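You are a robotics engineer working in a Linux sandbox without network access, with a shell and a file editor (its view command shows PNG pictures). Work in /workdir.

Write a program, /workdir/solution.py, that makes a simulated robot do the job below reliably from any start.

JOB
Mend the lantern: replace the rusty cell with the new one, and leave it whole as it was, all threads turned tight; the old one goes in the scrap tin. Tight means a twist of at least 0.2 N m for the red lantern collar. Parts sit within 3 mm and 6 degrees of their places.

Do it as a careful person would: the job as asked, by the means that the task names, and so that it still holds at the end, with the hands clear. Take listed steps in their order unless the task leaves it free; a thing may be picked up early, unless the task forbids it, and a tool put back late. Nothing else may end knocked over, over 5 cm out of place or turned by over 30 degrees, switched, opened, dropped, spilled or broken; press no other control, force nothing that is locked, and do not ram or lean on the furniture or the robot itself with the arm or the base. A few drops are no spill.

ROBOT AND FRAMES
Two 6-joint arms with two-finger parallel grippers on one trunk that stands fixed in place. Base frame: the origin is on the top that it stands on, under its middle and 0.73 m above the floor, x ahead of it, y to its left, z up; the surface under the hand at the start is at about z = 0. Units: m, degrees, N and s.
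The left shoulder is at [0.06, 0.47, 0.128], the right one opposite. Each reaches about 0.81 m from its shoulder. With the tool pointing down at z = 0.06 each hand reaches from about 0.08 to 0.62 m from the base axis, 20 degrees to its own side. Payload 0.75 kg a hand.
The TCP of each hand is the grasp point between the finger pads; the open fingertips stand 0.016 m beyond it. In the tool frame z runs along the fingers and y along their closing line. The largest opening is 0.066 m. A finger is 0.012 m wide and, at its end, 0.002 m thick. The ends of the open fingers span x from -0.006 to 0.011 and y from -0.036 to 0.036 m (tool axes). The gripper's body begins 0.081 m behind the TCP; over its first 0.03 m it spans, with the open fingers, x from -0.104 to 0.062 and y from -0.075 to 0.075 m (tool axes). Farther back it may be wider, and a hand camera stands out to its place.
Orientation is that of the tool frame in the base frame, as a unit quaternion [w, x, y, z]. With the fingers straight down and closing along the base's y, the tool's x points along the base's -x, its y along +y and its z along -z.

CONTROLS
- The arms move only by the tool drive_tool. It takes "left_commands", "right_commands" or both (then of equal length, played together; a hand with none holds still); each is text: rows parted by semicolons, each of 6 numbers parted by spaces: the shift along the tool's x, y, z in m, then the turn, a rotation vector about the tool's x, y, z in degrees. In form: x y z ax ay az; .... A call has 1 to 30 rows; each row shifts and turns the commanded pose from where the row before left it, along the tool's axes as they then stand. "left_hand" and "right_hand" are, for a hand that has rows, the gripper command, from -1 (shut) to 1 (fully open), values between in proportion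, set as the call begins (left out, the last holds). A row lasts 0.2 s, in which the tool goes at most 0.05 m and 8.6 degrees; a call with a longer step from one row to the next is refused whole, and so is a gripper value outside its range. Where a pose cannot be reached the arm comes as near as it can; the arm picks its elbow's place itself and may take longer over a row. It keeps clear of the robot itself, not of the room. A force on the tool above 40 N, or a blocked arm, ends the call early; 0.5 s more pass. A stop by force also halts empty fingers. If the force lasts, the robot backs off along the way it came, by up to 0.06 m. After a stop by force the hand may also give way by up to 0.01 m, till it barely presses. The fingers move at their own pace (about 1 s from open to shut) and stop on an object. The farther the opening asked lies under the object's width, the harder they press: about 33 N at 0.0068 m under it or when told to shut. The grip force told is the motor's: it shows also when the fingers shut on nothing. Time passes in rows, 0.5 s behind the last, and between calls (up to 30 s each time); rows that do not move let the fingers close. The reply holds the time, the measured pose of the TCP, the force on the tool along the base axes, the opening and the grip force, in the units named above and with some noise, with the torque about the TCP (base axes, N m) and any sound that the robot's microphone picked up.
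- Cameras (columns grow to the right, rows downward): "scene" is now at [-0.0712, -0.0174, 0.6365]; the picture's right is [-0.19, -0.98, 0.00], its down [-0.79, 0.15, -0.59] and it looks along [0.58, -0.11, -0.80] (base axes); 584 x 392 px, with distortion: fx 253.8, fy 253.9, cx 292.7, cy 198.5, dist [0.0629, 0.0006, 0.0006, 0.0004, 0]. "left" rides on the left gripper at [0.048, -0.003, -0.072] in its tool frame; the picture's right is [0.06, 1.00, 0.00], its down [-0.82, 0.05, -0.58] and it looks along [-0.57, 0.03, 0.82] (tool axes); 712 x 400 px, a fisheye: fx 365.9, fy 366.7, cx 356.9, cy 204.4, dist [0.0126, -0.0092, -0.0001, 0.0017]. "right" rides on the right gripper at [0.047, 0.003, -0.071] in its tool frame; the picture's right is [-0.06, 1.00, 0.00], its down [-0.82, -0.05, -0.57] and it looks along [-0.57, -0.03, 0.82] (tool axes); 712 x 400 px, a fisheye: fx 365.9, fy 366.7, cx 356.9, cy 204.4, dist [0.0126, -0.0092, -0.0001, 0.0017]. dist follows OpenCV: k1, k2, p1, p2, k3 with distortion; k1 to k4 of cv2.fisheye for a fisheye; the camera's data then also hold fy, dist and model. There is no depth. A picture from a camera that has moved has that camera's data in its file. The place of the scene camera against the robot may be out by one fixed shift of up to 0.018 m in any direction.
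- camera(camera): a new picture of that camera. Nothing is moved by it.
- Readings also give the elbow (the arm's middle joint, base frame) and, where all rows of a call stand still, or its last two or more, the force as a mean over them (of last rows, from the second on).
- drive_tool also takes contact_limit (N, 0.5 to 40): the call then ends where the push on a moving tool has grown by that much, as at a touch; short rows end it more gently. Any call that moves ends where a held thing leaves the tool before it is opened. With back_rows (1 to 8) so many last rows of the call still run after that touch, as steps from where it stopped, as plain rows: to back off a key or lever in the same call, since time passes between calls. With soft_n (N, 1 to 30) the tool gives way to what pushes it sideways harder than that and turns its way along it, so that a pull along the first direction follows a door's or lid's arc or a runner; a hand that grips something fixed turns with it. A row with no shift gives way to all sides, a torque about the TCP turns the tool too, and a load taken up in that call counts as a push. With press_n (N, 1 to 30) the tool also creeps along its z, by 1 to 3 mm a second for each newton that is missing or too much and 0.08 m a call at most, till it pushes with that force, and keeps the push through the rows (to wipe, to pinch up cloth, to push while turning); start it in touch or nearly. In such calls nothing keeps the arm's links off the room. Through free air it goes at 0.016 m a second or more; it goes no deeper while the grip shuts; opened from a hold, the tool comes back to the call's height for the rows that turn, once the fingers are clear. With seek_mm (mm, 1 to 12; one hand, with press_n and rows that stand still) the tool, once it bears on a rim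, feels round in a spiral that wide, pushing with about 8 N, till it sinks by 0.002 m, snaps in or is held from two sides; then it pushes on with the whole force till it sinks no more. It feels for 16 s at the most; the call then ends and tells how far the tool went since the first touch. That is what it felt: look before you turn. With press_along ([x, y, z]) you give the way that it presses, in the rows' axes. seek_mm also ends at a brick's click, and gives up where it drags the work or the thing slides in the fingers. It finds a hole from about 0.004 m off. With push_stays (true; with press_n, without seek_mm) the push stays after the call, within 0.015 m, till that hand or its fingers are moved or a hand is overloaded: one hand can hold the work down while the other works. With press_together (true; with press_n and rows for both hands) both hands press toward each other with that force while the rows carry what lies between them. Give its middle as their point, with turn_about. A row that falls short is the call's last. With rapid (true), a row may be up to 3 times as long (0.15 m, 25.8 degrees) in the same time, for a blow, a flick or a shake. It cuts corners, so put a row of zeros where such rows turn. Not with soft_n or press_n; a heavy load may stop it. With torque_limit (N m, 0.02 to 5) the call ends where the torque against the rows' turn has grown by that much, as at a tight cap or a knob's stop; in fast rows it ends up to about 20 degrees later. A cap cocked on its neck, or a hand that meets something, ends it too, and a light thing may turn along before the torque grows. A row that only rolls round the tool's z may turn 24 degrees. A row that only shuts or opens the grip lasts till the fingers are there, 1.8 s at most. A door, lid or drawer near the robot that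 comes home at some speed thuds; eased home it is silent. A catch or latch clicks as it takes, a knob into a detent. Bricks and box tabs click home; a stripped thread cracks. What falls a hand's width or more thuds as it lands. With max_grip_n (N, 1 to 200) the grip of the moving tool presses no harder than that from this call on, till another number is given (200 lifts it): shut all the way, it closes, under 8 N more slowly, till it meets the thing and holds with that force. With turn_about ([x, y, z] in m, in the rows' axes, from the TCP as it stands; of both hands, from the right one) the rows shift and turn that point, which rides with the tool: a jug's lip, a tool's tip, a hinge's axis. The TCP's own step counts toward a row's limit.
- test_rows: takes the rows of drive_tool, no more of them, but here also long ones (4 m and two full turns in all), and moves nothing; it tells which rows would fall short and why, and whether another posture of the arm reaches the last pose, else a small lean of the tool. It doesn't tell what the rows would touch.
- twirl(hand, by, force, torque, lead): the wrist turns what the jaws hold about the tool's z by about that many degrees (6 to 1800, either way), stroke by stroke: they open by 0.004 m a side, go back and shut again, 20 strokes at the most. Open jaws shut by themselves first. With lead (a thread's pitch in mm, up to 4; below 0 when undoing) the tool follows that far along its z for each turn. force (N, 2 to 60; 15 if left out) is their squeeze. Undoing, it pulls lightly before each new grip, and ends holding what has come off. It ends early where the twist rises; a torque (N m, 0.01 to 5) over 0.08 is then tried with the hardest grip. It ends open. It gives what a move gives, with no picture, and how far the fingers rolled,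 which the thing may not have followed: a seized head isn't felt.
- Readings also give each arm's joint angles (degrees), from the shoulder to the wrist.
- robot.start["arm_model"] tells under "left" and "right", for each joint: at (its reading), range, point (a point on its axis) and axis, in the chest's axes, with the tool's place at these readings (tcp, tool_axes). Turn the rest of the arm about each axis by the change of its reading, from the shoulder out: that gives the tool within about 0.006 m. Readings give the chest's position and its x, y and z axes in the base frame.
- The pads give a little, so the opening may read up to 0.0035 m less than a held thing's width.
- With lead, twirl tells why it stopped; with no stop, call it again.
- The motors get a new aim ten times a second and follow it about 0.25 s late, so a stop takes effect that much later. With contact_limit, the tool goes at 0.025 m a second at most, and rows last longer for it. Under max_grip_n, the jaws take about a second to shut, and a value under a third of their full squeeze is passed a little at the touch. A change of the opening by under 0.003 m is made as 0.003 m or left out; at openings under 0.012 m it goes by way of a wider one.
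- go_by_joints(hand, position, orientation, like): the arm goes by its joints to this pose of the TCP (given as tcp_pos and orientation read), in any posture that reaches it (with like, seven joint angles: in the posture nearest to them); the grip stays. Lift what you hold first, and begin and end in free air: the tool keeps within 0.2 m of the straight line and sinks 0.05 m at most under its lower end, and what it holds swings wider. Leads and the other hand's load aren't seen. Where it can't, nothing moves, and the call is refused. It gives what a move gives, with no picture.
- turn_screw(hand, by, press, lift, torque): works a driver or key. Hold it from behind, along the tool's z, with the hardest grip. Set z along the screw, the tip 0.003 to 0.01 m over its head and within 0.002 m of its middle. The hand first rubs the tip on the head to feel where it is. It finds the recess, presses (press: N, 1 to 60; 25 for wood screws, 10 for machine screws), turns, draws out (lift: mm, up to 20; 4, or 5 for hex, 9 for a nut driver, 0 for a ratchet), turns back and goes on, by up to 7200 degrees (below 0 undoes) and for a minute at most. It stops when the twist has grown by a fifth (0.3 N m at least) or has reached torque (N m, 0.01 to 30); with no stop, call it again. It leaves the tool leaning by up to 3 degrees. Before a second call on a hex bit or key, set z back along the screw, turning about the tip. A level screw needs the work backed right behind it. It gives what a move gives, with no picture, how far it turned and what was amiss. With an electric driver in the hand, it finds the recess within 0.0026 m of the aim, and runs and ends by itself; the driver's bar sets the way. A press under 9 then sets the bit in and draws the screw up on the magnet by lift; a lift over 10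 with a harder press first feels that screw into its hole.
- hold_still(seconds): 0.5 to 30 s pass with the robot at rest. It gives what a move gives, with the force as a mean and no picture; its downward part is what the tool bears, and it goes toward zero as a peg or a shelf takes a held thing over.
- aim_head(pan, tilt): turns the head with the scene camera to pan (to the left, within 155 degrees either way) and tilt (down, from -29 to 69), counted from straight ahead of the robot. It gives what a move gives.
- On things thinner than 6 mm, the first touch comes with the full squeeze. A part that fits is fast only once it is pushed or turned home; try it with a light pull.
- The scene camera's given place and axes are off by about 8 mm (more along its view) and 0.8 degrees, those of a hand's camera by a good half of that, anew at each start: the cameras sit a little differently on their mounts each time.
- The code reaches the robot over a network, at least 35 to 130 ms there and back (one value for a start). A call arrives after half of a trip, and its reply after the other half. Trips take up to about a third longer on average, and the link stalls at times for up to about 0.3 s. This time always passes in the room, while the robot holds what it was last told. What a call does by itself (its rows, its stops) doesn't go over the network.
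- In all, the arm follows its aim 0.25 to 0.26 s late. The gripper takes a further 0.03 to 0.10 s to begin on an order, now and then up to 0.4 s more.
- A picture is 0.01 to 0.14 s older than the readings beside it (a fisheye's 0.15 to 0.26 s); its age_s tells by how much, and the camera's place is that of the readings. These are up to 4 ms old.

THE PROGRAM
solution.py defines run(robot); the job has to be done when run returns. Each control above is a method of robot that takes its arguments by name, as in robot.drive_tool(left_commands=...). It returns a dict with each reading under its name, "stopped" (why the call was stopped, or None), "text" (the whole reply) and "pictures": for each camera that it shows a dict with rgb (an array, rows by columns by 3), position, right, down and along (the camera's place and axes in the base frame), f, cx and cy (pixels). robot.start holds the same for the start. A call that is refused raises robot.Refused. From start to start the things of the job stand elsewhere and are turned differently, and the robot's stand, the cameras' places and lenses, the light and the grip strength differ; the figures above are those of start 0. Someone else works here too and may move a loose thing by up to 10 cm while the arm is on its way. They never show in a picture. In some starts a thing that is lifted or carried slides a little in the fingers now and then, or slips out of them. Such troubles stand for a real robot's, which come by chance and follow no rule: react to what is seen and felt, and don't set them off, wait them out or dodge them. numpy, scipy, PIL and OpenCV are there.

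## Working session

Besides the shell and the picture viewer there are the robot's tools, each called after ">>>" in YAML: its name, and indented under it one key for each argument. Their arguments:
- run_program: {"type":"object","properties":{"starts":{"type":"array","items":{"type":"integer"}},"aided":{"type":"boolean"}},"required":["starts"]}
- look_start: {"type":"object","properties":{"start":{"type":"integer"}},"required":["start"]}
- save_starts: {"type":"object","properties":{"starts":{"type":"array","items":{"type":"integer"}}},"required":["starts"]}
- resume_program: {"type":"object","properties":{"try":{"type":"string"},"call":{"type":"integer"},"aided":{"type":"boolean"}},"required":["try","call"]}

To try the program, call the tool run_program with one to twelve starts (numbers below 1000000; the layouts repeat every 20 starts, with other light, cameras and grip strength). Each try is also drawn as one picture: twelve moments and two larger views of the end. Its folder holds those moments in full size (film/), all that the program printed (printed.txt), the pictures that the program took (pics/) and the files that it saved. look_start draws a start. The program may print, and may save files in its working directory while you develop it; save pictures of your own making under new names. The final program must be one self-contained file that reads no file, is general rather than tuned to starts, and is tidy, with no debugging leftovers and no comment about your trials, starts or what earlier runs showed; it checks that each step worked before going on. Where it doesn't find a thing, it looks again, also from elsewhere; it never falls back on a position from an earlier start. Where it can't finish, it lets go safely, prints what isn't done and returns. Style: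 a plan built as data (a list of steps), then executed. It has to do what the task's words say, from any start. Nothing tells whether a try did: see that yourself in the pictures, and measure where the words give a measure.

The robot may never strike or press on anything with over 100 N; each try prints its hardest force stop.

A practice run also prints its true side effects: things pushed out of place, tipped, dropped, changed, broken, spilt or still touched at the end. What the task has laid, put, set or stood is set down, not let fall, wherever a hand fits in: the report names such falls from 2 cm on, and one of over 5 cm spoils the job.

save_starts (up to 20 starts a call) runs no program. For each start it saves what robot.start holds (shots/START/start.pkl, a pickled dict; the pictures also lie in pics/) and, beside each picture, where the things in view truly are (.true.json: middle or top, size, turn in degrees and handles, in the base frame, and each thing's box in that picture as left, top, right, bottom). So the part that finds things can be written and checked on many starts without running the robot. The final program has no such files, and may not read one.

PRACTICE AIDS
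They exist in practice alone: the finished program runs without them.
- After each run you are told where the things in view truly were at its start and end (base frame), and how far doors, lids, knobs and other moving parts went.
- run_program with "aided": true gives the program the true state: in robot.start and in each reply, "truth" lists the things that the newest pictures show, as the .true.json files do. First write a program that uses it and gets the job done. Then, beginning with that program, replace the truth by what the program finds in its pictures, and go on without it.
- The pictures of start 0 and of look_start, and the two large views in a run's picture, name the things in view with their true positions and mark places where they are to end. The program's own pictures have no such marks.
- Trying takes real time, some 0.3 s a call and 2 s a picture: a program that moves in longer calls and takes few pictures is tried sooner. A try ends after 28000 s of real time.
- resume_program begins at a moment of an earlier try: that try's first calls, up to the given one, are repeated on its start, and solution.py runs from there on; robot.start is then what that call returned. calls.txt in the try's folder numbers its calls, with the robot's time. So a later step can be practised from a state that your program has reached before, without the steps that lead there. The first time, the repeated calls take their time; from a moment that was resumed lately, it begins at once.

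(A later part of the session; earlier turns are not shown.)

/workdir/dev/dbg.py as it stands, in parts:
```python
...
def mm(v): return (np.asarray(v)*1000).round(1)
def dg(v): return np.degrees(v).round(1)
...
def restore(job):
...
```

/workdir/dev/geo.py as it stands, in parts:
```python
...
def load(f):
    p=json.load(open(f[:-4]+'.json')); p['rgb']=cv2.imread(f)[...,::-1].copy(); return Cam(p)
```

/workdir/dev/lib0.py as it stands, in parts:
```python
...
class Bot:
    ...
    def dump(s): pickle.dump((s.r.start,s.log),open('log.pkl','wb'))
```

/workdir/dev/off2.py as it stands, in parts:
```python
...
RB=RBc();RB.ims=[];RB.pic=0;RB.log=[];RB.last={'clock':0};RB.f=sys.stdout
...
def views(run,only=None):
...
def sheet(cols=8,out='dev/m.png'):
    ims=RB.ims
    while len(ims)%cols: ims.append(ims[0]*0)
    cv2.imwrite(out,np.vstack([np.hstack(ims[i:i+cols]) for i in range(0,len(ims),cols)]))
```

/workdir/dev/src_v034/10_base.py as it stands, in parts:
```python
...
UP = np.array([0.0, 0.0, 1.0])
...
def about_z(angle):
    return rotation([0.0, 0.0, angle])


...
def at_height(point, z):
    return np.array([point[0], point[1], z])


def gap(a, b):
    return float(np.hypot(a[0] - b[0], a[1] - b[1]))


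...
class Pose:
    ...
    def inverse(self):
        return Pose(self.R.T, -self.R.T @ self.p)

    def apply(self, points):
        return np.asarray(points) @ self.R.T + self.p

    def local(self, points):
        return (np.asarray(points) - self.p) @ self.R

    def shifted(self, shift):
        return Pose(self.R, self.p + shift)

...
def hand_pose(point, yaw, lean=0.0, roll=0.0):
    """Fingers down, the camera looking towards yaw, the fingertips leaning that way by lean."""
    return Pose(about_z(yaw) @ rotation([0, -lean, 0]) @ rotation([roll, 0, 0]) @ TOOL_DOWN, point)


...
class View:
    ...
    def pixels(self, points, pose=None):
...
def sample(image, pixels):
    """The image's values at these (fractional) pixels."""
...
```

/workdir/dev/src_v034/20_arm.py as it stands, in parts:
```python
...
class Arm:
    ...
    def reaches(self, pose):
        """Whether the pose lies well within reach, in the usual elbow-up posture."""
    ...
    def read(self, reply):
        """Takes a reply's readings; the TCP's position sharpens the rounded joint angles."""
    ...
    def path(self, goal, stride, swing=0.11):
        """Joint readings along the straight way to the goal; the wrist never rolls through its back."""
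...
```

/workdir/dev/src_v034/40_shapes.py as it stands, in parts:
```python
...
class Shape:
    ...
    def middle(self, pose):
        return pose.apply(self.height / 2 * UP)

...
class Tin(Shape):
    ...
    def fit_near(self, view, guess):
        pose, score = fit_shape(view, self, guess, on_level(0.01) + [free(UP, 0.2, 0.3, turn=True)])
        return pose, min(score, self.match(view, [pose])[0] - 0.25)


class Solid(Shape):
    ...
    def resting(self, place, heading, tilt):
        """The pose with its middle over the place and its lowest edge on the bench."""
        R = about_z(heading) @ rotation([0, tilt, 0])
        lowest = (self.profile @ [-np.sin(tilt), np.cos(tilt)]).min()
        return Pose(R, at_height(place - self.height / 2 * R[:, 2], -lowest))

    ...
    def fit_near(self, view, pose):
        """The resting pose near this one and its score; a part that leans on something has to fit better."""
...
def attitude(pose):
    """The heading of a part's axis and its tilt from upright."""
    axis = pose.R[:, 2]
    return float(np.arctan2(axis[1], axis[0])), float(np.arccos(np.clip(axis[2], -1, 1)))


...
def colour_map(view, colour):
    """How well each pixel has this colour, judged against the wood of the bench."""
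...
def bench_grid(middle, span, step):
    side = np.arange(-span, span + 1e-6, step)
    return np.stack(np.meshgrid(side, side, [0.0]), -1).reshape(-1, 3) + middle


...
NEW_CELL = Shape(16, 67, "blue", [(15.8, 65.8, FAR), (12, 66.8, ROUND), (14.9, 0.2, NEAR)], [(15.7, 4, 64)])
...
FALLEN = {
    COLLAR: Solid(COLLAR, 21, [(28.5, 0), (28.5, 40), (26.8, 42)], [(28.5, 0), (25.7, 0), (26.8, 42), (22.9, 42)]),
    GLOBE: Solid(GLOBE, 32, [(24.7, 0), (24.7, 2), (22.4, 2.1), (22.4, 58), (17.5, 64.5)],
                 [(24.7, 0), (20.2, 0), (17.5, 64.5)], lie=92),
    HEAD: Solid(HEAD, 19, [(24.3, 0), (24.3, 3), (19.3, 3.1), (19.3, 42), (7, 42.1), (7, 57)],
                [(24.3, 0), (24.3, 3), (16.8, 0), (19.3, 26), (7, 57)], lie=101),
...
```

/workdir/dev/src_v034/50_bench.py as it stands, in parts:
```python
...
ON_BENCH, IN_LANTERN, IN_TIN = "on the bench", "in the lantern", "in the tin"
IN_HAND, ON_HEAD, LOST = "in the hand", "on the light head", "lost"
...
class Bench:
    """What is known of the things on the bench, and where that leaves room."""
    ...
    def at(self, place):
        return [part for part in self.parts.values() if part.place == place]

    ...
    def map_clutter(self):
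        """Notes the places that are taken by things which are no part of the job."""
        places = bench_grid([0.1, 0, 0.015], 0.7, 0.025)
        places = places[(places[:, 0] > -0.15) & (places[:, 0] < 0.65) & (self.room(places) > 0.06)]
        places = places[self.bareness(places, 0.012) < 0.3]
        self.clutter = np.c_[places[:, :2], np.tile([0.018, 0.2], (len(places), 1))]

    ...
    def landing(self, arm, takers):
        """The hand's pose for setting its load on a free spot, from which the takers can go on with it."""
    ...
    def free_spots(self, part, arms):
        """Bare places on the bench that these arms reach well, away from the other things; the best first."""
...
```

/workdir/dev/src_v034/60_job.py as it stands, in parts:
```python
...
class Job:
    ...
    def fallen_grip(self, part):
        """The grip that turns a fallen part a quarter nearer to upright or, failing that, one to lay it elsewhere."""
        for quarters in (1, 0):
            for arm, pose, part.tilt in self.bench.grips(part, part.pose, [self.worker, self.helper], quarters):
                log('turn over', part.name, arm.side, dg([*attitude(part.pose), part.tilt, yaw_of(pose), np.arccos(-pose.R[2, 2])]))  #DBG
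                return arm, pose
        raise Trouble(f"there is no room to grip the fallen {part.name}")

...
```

```bash
cd /workdir && cat > dev/mc.py <<'E'
"""Monte Carlo: dropped parts in the scenes of earlier runs; does the planner find a grip and a landing?"""
import sys,pickle,glob,collections,time,os
import numpy as np
SRC=os.environ.get('SRC','src')
exec(''.join(open(f).read() for f in sorted(glob.glob(SRC+'/*.py'))))
exec(open('dev/dbg.py').read().split('_run=run')[0])
def log(*a): pass
class Rb:
    class Refused(Exception): pass
def scene(st):
    global RESUME
    RESUME=st;r=Rb();r.start=st['start'];job=Job(r);restore(job)
    if job.bench.clutter.shape[1]!=Bench().clutter.shape[1]: job.bench.clutter=np.zeros((0,4));job.bench.map_clutter()
    for a in job.arms: a.calibrated=True
    return job
STEP={3:('collar',0),4:('globe',0),5:('head',0),6:('rusty cell',0),7:('new cell',1),8:('head',1),10:('globe',1),11:('collar',1)}
def tdist(B,part,pts):
    """true horizontal distance of points from solid things, at their heights"""
    out=[]
    def box(pose,a,b,r,top):
        l=np.abs(pose.local(pts)[:,:2])-[a,b];d=np.linalg.norm(np.maximum(l,0),axis=1)+np.minimum(l.max(1),0)-r
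        out.append(np.maximum(d,pts[:,2]-top))
    box(B.lantern,.062,.062,0,.012);box(B.lantern,.046,.046,0,.036)
    for o in B.at(ON_BENCH):
        if o is part: continue
        if o is B.tin: box(o.pose,.0425,.03,.012,.04)
        else: box(o.pose,0,0,o.shape.radius,o.shape.top)
    return np.min(out)
def drop(job,part,back,rng):
    B=job.bench;m=FALLEN[part.shape]
    src=part.pose.p;dst=B.lantern.p if back else B.tin.pose.p if part.name=='rusty cell' else next(B.free_spots(part,[job.worker]))
    c=src+(dst-src)*(0 if rng.random()<.5 else rng.random())
    for _ in range(300):
        a=rng.uniform(-np.pi,np.pi);d=rng.uniform(.03,.08)+(rng.uniform(0,.09) if gap(c,B.lantern.p)<.07 else 0)
        tilt=m.lie if 'cell' in part.name or part.name=='head' or rng.random()<.7 else np.pi
        h=a+rng.normal()*.6+np.pi*(rng.random()<.3);p=at_height(c,0)+about_z(a)@[d,0,0]
        pose=m.resting(p,h,tilt)
        if tdist(B,part,pose.apply(m.circles))<0: continue
        s=about_z(h)@[0,rng.choice([-1,1])*.002,0]
        for k in range(int(rng.exponential(10)) if tilt<3 else 0):
            if tdist(B,part,pose.shifted(s).apply(m.circles))<0: break
            pose=pose.shifted(s)
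        return pose
def plan_old(job,part):
    B=job.bench
    try: arm,pose=job.fallen_grip(part)
    except Trouble: return 'no grip'
    q='turn' if abs(part.tilt-attitude(part.pose)[1])>.5 else 'relay'
    arm.held,arm.grip,part.place=part,pose.inverse()@part.pose,IN_HAND
    try: B.landing(arm,[arm])
    except Trouble: return 'no landing after '+q
    return q
if __name__=='__main__':
    if os.path.exists('dev/mcplan.py') and SRC=='src': exec(open('dev/mcplan.py').read())
    else: plan=plan_old
    rng=np.random.default_rng(1);res=collections.defaultdict(collections.Counter);N=int(sys.argv[1]);steps=[int(a) for a in sys.argv[2:]] or list(STEP);bad=[];worst=0
    for f in sorted(glob.glob('runs/027*/checkpoints.pkl')+glob.glob('runs/034*/checkpoints.pkl')):
        for st in pickle.load(open(f,'rb')).values():
            if st['index'] not in steps: continue
            name,back=STEP[st['index']]
            for n in range(N):
                job=scene(st);part=job.bench.parts[name]
                if part.pose is None: continue
                rng=np.random.default_rng([n,st['index'],int(f.split('start')[1].split('/')[0])])
                pose=drop(job,part,back,rng)
                if pose is None: continue
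                part.pose,part.place,part.fallen=pose,ON_BENCH,True
                t=time.time();r=plan(job,part);worst=max(worst,time.time()-t);res[st['index']][r]+=1
                if r.startswith('no'): bad.append((f,st['index'],(pose.R,pose.p),r))
    for k in sorted(res): print(k,STEP[k][0],dict(res[k]))
    print('worst %.1fs'%worst)
    pickle.dump(bad,open('dev/mcbad.pkl','wb'))
E
time python dev/mc.py 4
```

```text
3 collar {'relay': 39, 'turn': 35, 'no grip': 6}
4 globe {'relay': 41, 'no grip': 6, 'turn': 33}
5 head {'relay': 54, 'no grip': 14, 'no landing after turn': 12}
6 rusty cell {'no grip': 41, 'relay': 33, 'turn': 6}
7 new cell {'no grip': 29, 'turn': 11, 'relay': 40}
8 head {'relay': 47, 'no landing after turn': 21, 'no grip': 4}
10 globe {'turn': 48, 'relay': 23, 'no grip': 1}
11 collar {'turn': 36, 'relay': 34, 'no grip': 2}
worst 3.3s
real	3m33.148s
user	3m29.456s
sys	0m2.414s
```

```bash
cd /workdir && grep -E "turn over|TROUBLE|DROP|MISHAP" runs/0{19,20,21,22,23,24,25,26}_*/notes.txt | sed 's/runs.//; s/.notes.txt//' | cut -c1-140 | head -120; for d in runs/0{19,20,21,22,23,24,25,26}_*; do echo "$d $(tail -1 $d/printed.txt | cut -c1-70)"; done
```

```text
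020_start40:#127 t180 DROP collar [-21.2 -44.8   0. ] [302.8 118.3 139.1]
020_start40:#156 t221 DROP globe [-53.1 -44.8   0. ] [270.5 119.6 128.1]
020_start42:#120 t172 DROP collar [-0.2 63.3  0. ] [277.5 220.9 142.3]
020_start42:#147 t209 DROP globe [ 1.4 25.2  0. ] [279.3 184.4 130.2]
020_start42:#176 t247 DROP head [ 5.9 16.5  0. ] [282.9 176.3  93.1]
020_start42:#206 t289 DROP rusty cell [-2.4 56.9  0. ] [272.9 218.2  87.2]
020_start42:#247 t342 DROP new cell [ -7. -37.   0.] [271.  123.6  83.4]
020_start43:#121 t166 DROP collar [12.2 77.6  0. ] [339.  237.5 142.1]
020_start43:#162 t219 DROP globe [-94.2 -25.4   0. ] [231.4 137.6 129.4]
020_start43:#189 t256 DROP head [-54.3   9.3   0. ] [268.9 172.   94.5]
020_start43:#229 t309 DROP rusty cell [-26.1 -10.7   0. ] [296.6 150.2  85.6]
020_start43:#272 t364 DROP new cell [-34.5 -22.7   0. ] [290.7 137.2  85.4]
020_start44:#123 t179 DROP collar [-47.3  60.2   0. ] [286.7 168.1 141.7]
020_start44:#160 t230 DROP globe [-68.2  73.1   0. ] [265.8 183.4 133.5]
020_start44:#190 t273 DROP head [-26.4  31.9   0. ] [307.3 141.   94.3]
020_start44:#233 t333 DROP rusty cell [-5.5 79.6  0. ] [324.2 189.4  85.2]
020_start44:#272 t387 DROP new cell [-55.1 -12.3   0. ] [281.5  96.9  83.4]
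020_start45:#117 t170 DROP collar [-24.8 -33.6   0. ] [298.8 124.3 140.9]
020_start45:#154 t224 DROP globe [ 2.6 23.3  0. ] [328.8 182.2 130.7]
020_start45:#194 t278 DROP head [-73.2 -61.2   0. ] [251.5  97.9  93.3]
020_start45:#223 t320 DROP rusty cell [-95.8 -27.3   0. ] [228.5 130.6  86.7]
020_start45:#260 t374 DROP new cell [-17.3 -14.8   0. ] [311.1 142.8  86.2]
020_start47:#133 t178 DROP collar [-18.8  38.1   0. ] [260.6  99.9 139.2]
020_start47:#166 t226 DROP globe [-20.9  46.4   0. ] [258.  111.4 131.9]
020_start47:#194 t266 DROP head [-19.7  64.7   0. ] [258.6 128.6  97.3]
020_start47:#236 t323 DROP rusty cell [-24.3  37.4   0. ] [256.2 101.   87.1]
020_start47:#278 t379 DROP new cell [-52.9  29.9   0. ] [226.8  93.3 122.8]
020_start49:#122 t180 DROP collar [-58.6 -58.2   0. ] [263.4  98.8 139. ]
020_start50:#125 t178 DROP collar [39.4 77.6  0. ] [314.1 237.9 140.8]
020_start50:#160 t229 DROP globe [ 5.7 14.6  0. ] [280.  175.  129.8]
020_start52:#128 t173 DROP collar [-19.2  52.8   0. ] [319.1 117.7 140.5]
020_start52:#166 t225 DROP globe [-41.7  63.    0. ] [296.3 131.5 121.9]
020_start52:#213 t285 DROP head [-79.9  21.5   0. ] [258.7  92.6  88. ]
020_start52:#257 t345 DROP rusty cell [-75.3  -5.9   0. ] [265.6  63.2  83. ]
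020_start52:#304 t404 DROP new cell [ 1.8 28.8  0. ] [341.6  93.4  85. ]
020_start54:#116 t171 DROP collar [-25.   30.5   0. ] [296.  136.9 140.2]
020_start54:#155 t225 DROP globe [-25.   57.5   0. ] [295.6 163.1 131.9]
020_start54:#194 t280 DROP head [-8.9 78.3  0. ] [311.6 185.7  96.6]
020_start54:#232 t334 DROP rusty cell [-2.5 16.6  0. ] [314.9 123.5 138.7]
022_start60:#216 t294 DROP globe 13/15 [-15.6 151.3 134.8]
022_start60:#218 t296 MISHAP dev slip
022_start60:#253 t351 turn over globe left [ 44.2  92.    0.   44.2 -39. ]
022_start60:#321 t461 DROP head 15/16 [-164.4  -58.1   96.6]
022_start60:#323 t463 MISHAP dev slip
022_start60:#428 t606 DROP rusty cell 5/16 [-121.3 -242.3   87.3]
022_start60:#430 t609 MISHAP dev slip
022_start60:#554 t779 DROP new cell 0/10 [ -11.5 -107.7   87.9]
022_start60:#556 t781 MISHAP dev slip
022_start60:#616 t883 TROUBLE the new cell is not to be found
022_start62:#245 t336 MISHAP the light head came along with the globe
022_start62:#314 t432 MISHAP the light head came along with the globe
022_start62:#383 t528 MISHAP the light head came along with the globe
022_start62:#451 t624 MISHAP the light head came along with the globe
022_start62:#520 t720 MISHAP the light head came along with the globe
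022_start62:#587 t814 MISHAP the light head came along with the globe
022_start62:#587 t814 TROUBLE there were too many mishaps
022_start63:#160 t224 DROP globe 15/15 [-174.9   -3.2  136.5]
022_start63:#162 t227 MISHAP dev slip
022_start63:#271 t386 turn over globe right [-173.2  119.4   92.  -173.2   -6.7]
022_start63:#293 t425 MISHAP the fingers did not close on the globe
022_start63:#323 t476 turn over globe right [-177.5  129.2   92.  -177.5  -11.6]
022_start63:#347 t517 MISHAP the fingers did not close on the globe
022_start63:#379 t578 turn over globe right [-173.2   92.    92.  -173.2    7. ]
022_start63:#398 t614 MISHAP the fingers did not close on the globe
022_start63:#426 t665 turn over globe right [ 10.7  52.    0.   10.7 -19. ]
022_start63:#447 t698 MISHAP the right arm was stopped in row 1 (right hand): the held thing left the tool
022_start63:#479 t751 turn over globe right [-173.9  127.5   92.  -173.9  -10.8]
022_start63:#503 t793 MISHAP the fingers did not close on the globe
022_start63:#503 t793 TROUBLE there were too many mishaps
022_start65:#261 t356 DROP head 12/15 [-141.5    2.7   99.1]
022_start65:#263 t359 MISHAP dev slip
022_start65:#299 t418 turn over head left [-123.  101.  101. -123.    7.]
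022_start65:#316 t446 MISHAP the fingers did not close on the head
022_start65:#346 t498 turn over head left [-123.1  101.   101.  -123.1    7. ]
022_start65:#364 t526 MISHAP the fingers did not close on the head
022_start65:#395 t582 turn over head left [-124.  101.  101. -124.    7.]
022_start65:#413 t611 MISHAP the fingers did not close on the head
022_start65:#445 t666 turn over head left [-122.7  101.   101.  -122.7    7. ]
022_start65:#463 t694 MISHAP the fingers did not close on the head
022_start65:#494 t748 turn over head left [-122.5  101.   101.  -122.5    7. ]
022_start65:#512 t776 MISHAP the fingers did not close on the head
022_start65:#512 t776 TROUBLE there were too many mishaps
022_start67:#414 t585 DROP new cell 1/11 [ 70.1 -87.7  90.3]
022_start67:#416 t588 MISHAP dev slip
022_start67:#449 t639 TROUBLE there is no room to grip the fallen new cell
022_start69:#178 t242 DROP collar 5/15 [-38.9 -46.6 141.8]
022_start69:#180 t244 MISHAP dev slip
022_start69:#210 t289 turn over collar left [  0. 180.  90.  60. -38.]
022_start69:#257 t372 turn over collar left [-108.8   90.    90.  -108.8    7. ]
022_start69:#306 t446 turn over collar left [-108.6   90.    90.  -108.6    7. ]
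022_start69:#351 t515 turn over collar left [-108.2   90.    90.  -108.2    7. ]
022_start69:#400 t591 turn over collar left [-107.9   90.    90.  -107.9    7. ]
022_start69:#450 t667 turn over collar left [-108.6   90.     0.    71.4   52. ]
022_start69:#644 t949 DROP rusty cell 0/12 [-176.2 -221.9   83.9]
022_start69:#646 t952 MISHAP dev slip
022_start69:#698 t1032 turn over rusty cell right [-110.4   90.     0.    69.6   52. ]
022_start69:#705 t1049 turn over rusty cell left [ 69.6  90.    0.   69.6 -38. ]
022_start69:#728 t1089 MISHAP there is no room to set the rusty cell down
022_start69:#955 t1423 TROUBLE the new cell is not to be found
022_start71:#186 t248 DROP collar 12/15 [-62.5 126.4 147.2]
022_start71:#188 t250 MISHAP dev slip
022_start71:#305 t412 MISHAP the fingers did not close on the rusty cell
022_start71:#415 t571 MISHAP the fingers did not close on the rusty cell
022_start71:#518 t714 MISHAP the fingers did not close on the rusty cell
022_start71:#664 t952 MISHAP the fingers did not close on the rusty cell
022_start71:#687 t978 TROUBLE the rusty cell is not to be found
022_start74:#120 t168 DROP collar 0/15 [ -0.7   0.1 137.5]
022_start74:#122 t171 MISHAP dev slip
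022_start74:#234 t323 MISHAP the light head came along with the globe
022_start74:#310 t423 DROP head 0/18 [-3.4  4.  92.1]
022_start74:#312 t426 MISHAP dev slip
022_start74:#461 t618 DROP new cell 4/7 [-2.3 37.3 88. ]
022_start74:#463 t621 MISHAP dev slip
022_start74:#491 t656 TROUBLE the new cell is not to be found
024_start62:#272 t357 MISHAP something stands where the head was to go
024_start62:#275 t362 MISHAP something stands where the head was to go
024_start62:#279 t368 MISHAP the light head has slid out from under its reflector
024_start62:#280 t370 TROUBLE there is no free place for the reflector
025_start62:#269 t352 MISHAP the light head has slid out from under its reflector
025_start62:#554 t721 MISHAP the head is not where it was
runs/019_start27 open [0.1471, 0.1725, 0.05] 0.0655 [('white', [0.153, 0.167, 0.029], -
runs/020_start40 Stopped: row 3 steps farther than a row can; nothing moved. Not done: 
runs/020_start42 The lantern is mended.
runs/020_start43 The lantern is mended.
runs/020_start44 The lantern is mended.
runs/020_start45 The lantern is mended.
runs/020_start47 The lantern is mended.
runs/020_start49 Stopped: row 2 steps farther than a row can; nothing moved. Not done: 
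runs/020_start50 The lantern is mended.
runs/020_start52 The lantern is mended.
runs/020_start54 The lantern is mended.
runs/021_start21 The lantern is mended.
runs/021_start27 The lantern is mended.
runs/022_start60 Stopped: the new cell is not to be found. Not done: put the new cell i
runs/022_start62 Stopped: there were too many mishaps. Not done: take the globe off; ta
runs/022_start63 Stopped: there were too many mishaps. Not done: take the globe off; ta
runs/022_start65 Stopped: there were too many mishaps. Not done: take the light head wi
runs/022_start67 Stopped: there is no room to grip the fallen new cell. Not done: put t
runs/022_start69 Stopped: the new cell is not to be found. Not done: put the rusty cell
runs/022_start71 Stopped: the rusty cell is not to be found. Not done: put the rusty ce
runs/022_start74 Stopped: the new cell is not to be found. Not done: put the new cell i
runs/023_start62 The lantern is mended.
runs/024_start62 Stopped: there is no free place for the reflector. Not done: take the 
runs/025_start62 Stopped: there is no room to grip the reflector. Not done: put the ref
runs/026_start62 The lantern is mended.grep: runs/019_*/notes.txt: No such file or directory
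```

```bash
cd /workdir && cat > /tmp/a.py <<'E'
exec(open('dev/mc.py').read().split("if __name__")[0])
st=[s for s in pickle.load(open('runs/034_start101/checkpoints.pkl','rb')).values() if s['index']==7][0]
job=scene(st);a=job.worker
print(st['start']['arm_model']['left']['range']);print(a.pivots.round(3));print(a.axes.round(2));print(dg(a.home_joints),a.home.p)
# reach map: rows lean, columns distance; for yaw offsets
for z in (0.02,0.12,0.172):
  for dy in (0,45,90,135,180):
    print('z',z,'yaw off',dy,end=': ')
    for lean in (-55,-45,-38,-20,0,7,20,45,52,60):
        ok=[d for d in np.arange(.14,.76,.02) if a.reaches(hand_pose(at_height(a.shoulder+about_z(-1.0)@[d,0,0],z),-1.0+np.radians(dy),np.radians(lean)))]
        print('%d:%s'%(lean,'%d-%d%s'%(ok[0]*100+.5,ok[-1]*100+.5,'' if len(ok)==round((ok[-1]-ok[0])/.02)+1 else '*') if ok else '--'),end=' ')
    print()
E
python /tmp/a.py
```

```text
[[-175.0, 175.0], [-104.0, 70.0], [0.0, 0.0], [2.0, 178.0], [-175.0, 175.0], [-105.0, 126.0], [-175.0, 175.0]]
[[0.06  0.47  0.08 ]
 [0.06  0.47  0.128]
 [0.121 0.42  0.424]
 [0.274 0.292 0.441]
 [0.35  0.229 0.45 ]
 [0.349 0.23  0.345]]
[[ 0.    0.   -1.  ]
 [ 0.64  0.77  0.  ]
 [ 0.64  0.77  0.  ]
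 [-0.77  0.64 -0.09]
 [ 0.64  0.77 -0.  ]
 [ 0.01 -0.01  1.  ]]
[39.7  3.7 81.2  0.2 96.  39.5] [0.348 0.23  0.25 ]
z 0.02 yaw off 0: -55:14-38 -45:14-44 -38:14-46 -20:14-52 0:16-58 7:18-60 20:22-66 45:64-72 52:72-74 60:-- 
z 0.02 yaw off 45: -55:14-46 -45:14-48 -38:14-50 -20:14-54 0:16-58 7:18-60 20:18-64 45:14-68 52:14-68 60:16-70 
z 0.02 yaw off 90: -55:14-56 -45:14-58 -38:14-58 -20:14-58 0:16-58 7:16-58 20:14-58 45:14-58 52:14-56 60:14-56 
z 0.02 yaw off 135: -55:14-68 -45:14-68 -38:14-68 -20:18-64 0:16-58 7:14-56 20:14-54 45:14-48 52:14-46 60:14-44 
z 0.02 yaw off 180: -55:-- -45:-- -38:-- -20:-- 0:-- 7:-- 20:-- 45:-- 52:-- 60:-- 
z 0.12 yaw off 0: -55:14-32 -45:14-38 -38:14-42 -20:14-50 0:22-56 7:24-58 20:28-64 45:50-72 52:62-74 60:72-74 
z 0.12 yaw off 45: -55:14-40 -45:14-44 -38:14-48 -20:16-52 0:22-56 7:24-58 20:26-62 45:26-66 52:24-68 60:22-70 
z 0.12 yaw off 90: -55:14-56 -45:14-56 -38:16-56 -20:20-56 0:22-56 7:22-56 20:20-56 45:14-56 52:14-56 60:14-56 
z 0.12 yaw off 135: -55:24-68 -45:26-66 -38:26-66 -20:26-62 0:22-56 7:20-54 20:16-52 45:14-44 52:14-42 60:14-38 
z 0.12 yaw off 180: -55:-- -45:-- -38:-- -20:-- 0:-- 7:-- 20:-- 45:-- 52:-- 60:-- 
z 0.172 yaw off 0: -55:14-24 -45:14-32 -38:14-36 -20:16-48 0:24-54 7:26-56 20:30-62 45:36-70 52:52-72 60:66-74 
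z 0.172 yaw off 45: -55:14-34 -45:14-40 -38:14-44 -20:18-50 0:24-54 7:24-56 20:28-60 45:28-66 52:28-66 60:28-68 
z 0.172 yaw off 90: -55:14-54 -45:16-54 -38:18-54 -20:22-54 0:24-54 7:24-54 20:22-54 45:16-54 52:14-54 60:14-54 
z 0.172 yaw off 135: -55:28-68 -45:28-66 -38:28-64 -20:28-60 0:24-54 7:22-52 20:18-50 45:14-40 52:14-36 60:14-32 
z 0.172 yaw off 180: -55:-- -45:-- -38:-- -20:-- 0:-- 7:-- 20:-- 45:-- 52:-- 60:-- 
```

```bash
cd /workdir && python - <<'E'
import cv2,numpy as np
out=[]
for s in (101,102):
    im=cv2.imread(f'runs/034_start{s}/fits.jpg');T=[im[r:r+240,c:c+240] for r in range(0,im.shape[0],240) for c in range(0,1920,240)]
    T=[t for t in T if t.mean()>2][-6:];out.append(np.hstack(T))
cv2.imwrite('dev/m.png',np.vstack(out))
E
grep -n "STEP put the globe back" -A22 runs/034_start106/notes.txt | cut -c1-260
```

```text
146:#555 t730 STEP put the globe back
147-#559 t734 recognise globe (array([150.3, 219.3,   0. ]), array([0., 0.])) 0.67
148-#559 t734 transfer globe left lean 0.0 in the lantern [288.5 113.9   0. ]
149-#563 t739           TRUE globe 151 311 33 y-103 t0
150-#563 t739 refine globe [137.9 210.8   0. ] [-12.3  -8.5   0. ] 0.16
151-#563 t739 MISHAP the globe is not where it was
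152-#568 t745 recognise collar (array([280.4, 310.7,   0. ]), array([0., 0.])) 0.87
153-#571 t749 recognise globe (array([169.4, 295.3,  24.8]), array([140.6,  92. ])) 0.50
154-#575 t754 recognise globe (array([157.2, 313.4,  -0. ]), array([0., 0.])) 0.76
155-#578 t760 recognise globe (array([157.1, 313.5,   0. ]), array([0., 0.])) 0.69
156-#578 t760 transfer globe left lean -15.0 in the lantern [288.5 113.9   0. ]
157-#581 t763 refine globe [157.2 313.3   0. ] [ 0.1 -0.2  0. ] 0.65
158-#592 t779 lower False 72.2(-0.4,-0.1)F2.0 69.3(-0.6,0.4)F2.2 66.0(0.0,-0.9)F2.0 63.6(-0.5,0.1)F2.2 60.3(0.1,-0.1)F2.1 57.9(-0.2,0.8)F2.1 54.8(0.0,0.2)F1.9 51.4(0.3,0.6)F2.0 49.4(0.5,0.5)F2.3 46.6(0.9,-0.1)F1.9 maxF 2.2
159-#593 t781 closed globe 0.0442 22.0 [157.8 312.1  46.5]
160-#596 t786           TRUE globe 149 311 161 y-103 t0
161-#596 t786 in hand globe w 0.0442 at [156.1 314.2 128.6] change [0.3 0.  0.2] tilt [137.8   0.3] 0.72
162-#599 t792           TRUE globe 280 110 163 y-102 t0
163-#599 t792 in hand globe w 0.0442 at [288.3 114.1 130. ] change [-0.1  0.   0.1] tilt [-64.7   0.6] 0.73
164-#599 t792 neck [0. 0. 0.] 0.00
165-#625 t828 lower True 176.4(-0.8,0.9)F0.5 166.2(-0.4,0.3)F1.5 156.7(-0.3,-0.0)F1.6 148.7(-0.3,-0.0)F1.8 142.6(-0.7,0.3)F1.8 133.8(-0.5,0.2)F1.8 124.8(-0.6,0.3)F1.4 120.6(-0.6,0.0)F1.8 117.9(-0.5,-0.2)F1.7 114.2(-0.2,-0.5)F1.7 111.3(-0.5,0.2)F1.6 108.7(-0.4,
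166-#626 t829 put globe True [ 0.5 -0.2 -0.4] tilt [119.3   0.3]
167-#630 t834           TRUE globe 280 110 92 y-102 t0
168-#630 t834 refine globe [288.7 113.9  59. ] [-0.3  0.2  0. ] 0.75
```

View /workdir/dev/m.png

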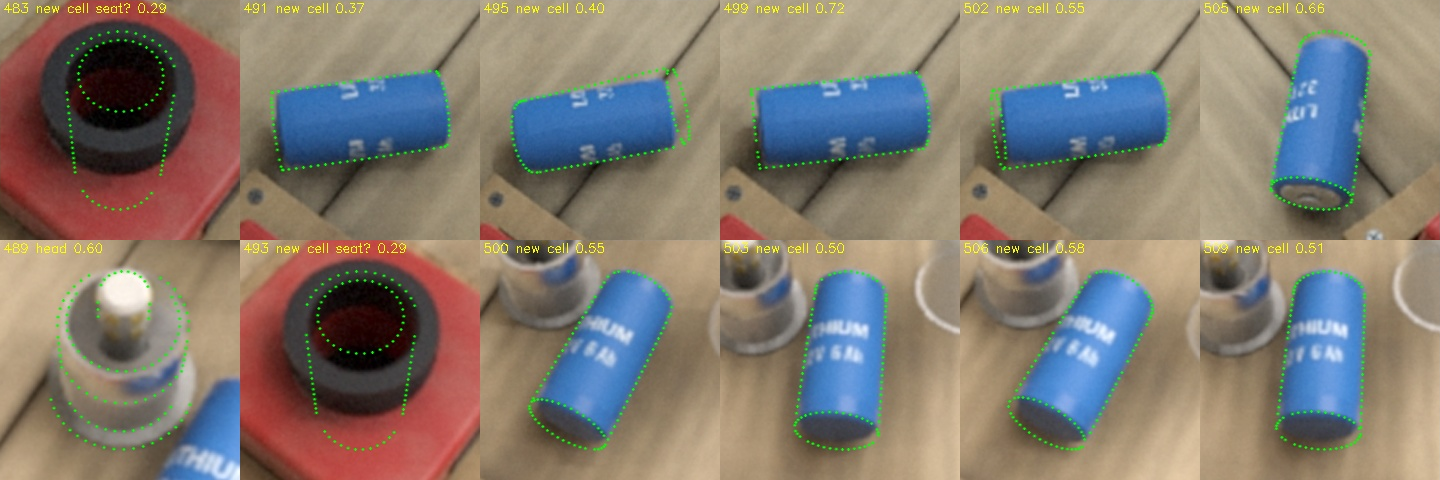

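```bash
cd /workdir && cat > /tmp/a.py <<'E'
exec(open('dev/off2.py').read())
m=FALLEN[NEW_CELL];ims=[]
for run,ids,p,h in (('034_start102',[500,503,506,509],[.246,.056,.016],-90),('034_start101',[491,495,499,502,505],[.3436,-.0263,.016],44.5)):
    for v in views(run,ids):
        g=m.resting(np.array(p)+about_z(np.radians(h))@[.034,0,0],np.radians(h),np.pi/2)
        pose,sc=m.fit_near(v,g);eye=pose.local(v.pose.p);top=eye[2]>0
        face=v.pixels(pose.apply(bench_grid(top*m.height*UP,.005,.005)))
        rgb=sample(v.rgb,face).mean(0);l=np.log(rgb+10)
        body=sample(v.rgb,v.pixels(m.middle(pose)+.016*UP+pose.R[:,2]*.025))
        print(v.i,'score %.2f'%sc,'eye',mm(eye),'top',top,rgb.round(),'b-r %.2f'%(l[2]-l[0]),'blue %.2f'%sample(colour_map(v,'blue'),face).mean(),'body',body.round(),'wood',np.median(v.rgb.reshape(-1,3),0))
        c=face.mean(0).astype(int);ims.append(cv2.resize(cv2.getRectSubPix(v.rgb,(60,60),tuple(map(float,c)))[::-1,::-1,::-1],(240,240),interpolation=cv2.INTER_CUBIC).clip(0,255).astype(np.uint8))
RB.ims=ims;sheet(5)
E
python /tmp/a.py
```

```text
500 score 0.32 eye [-215.9  -54.6  -56.4] top False [44. 44. 50.] b-r 0.12 blue 0.21 body [ 57. 110. 187.] wood [127. 102.  79.]
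503 score 0.34 eye [-216.4   -9.4  -76.4] top False [41. 42. 50.] b-r 0.16 blue 0.27 body [ 77. 127. 205.] wood [147. 119.  92.]
506 score 0.31 eye [-219.5  -45.3  -67.4] top False [45. 46. 53.] b-r 0.13 blue 0.15 body [ 66. 125. 210.] wood [144. 115.  90.]
509 score 0.43 eye [-216.5   -7.   -76.8] top False [40. 43. 52.] b-r 0.20 blue 0.44 body [ 80. 130. 207.] wood [148. 120.  93.]
491 score 0.31 eye [-215.8  113.    49.2] top True [33. 45. 66.] b-r 0.57 blue 0.85 body [ 33.  83. 154.] wood [126. 112.  89.]
495 score 0.17 eye [-215.1  107.4   32.4] top True [ 28.  71. 134.] b-r 1.33 blue 1.00 body [ 35.  89. 160.] wood [134. 120.  96.]
499 score 0.22 eye [-214.7  121.    64.5] top True [31. 51. 88.] b-r 0.87 blue 0.99 body [ 38.  95. 172.] wood [135. 119.  95.]
502 score 0.47 eye [-218.5  113.4   53.1] top True [46. 54. 72.] b-r 0.38 blue 0.64 body [ 41.  98. 174.] wood [141. 125. 100.]
505 score 0.65 eye [-214.2   16.5  149.9] top True [76. 69. 59.] b-r -0.22 blue 0.00 body [ 59. 111. 186.] wood [136. 112.  93.]
```

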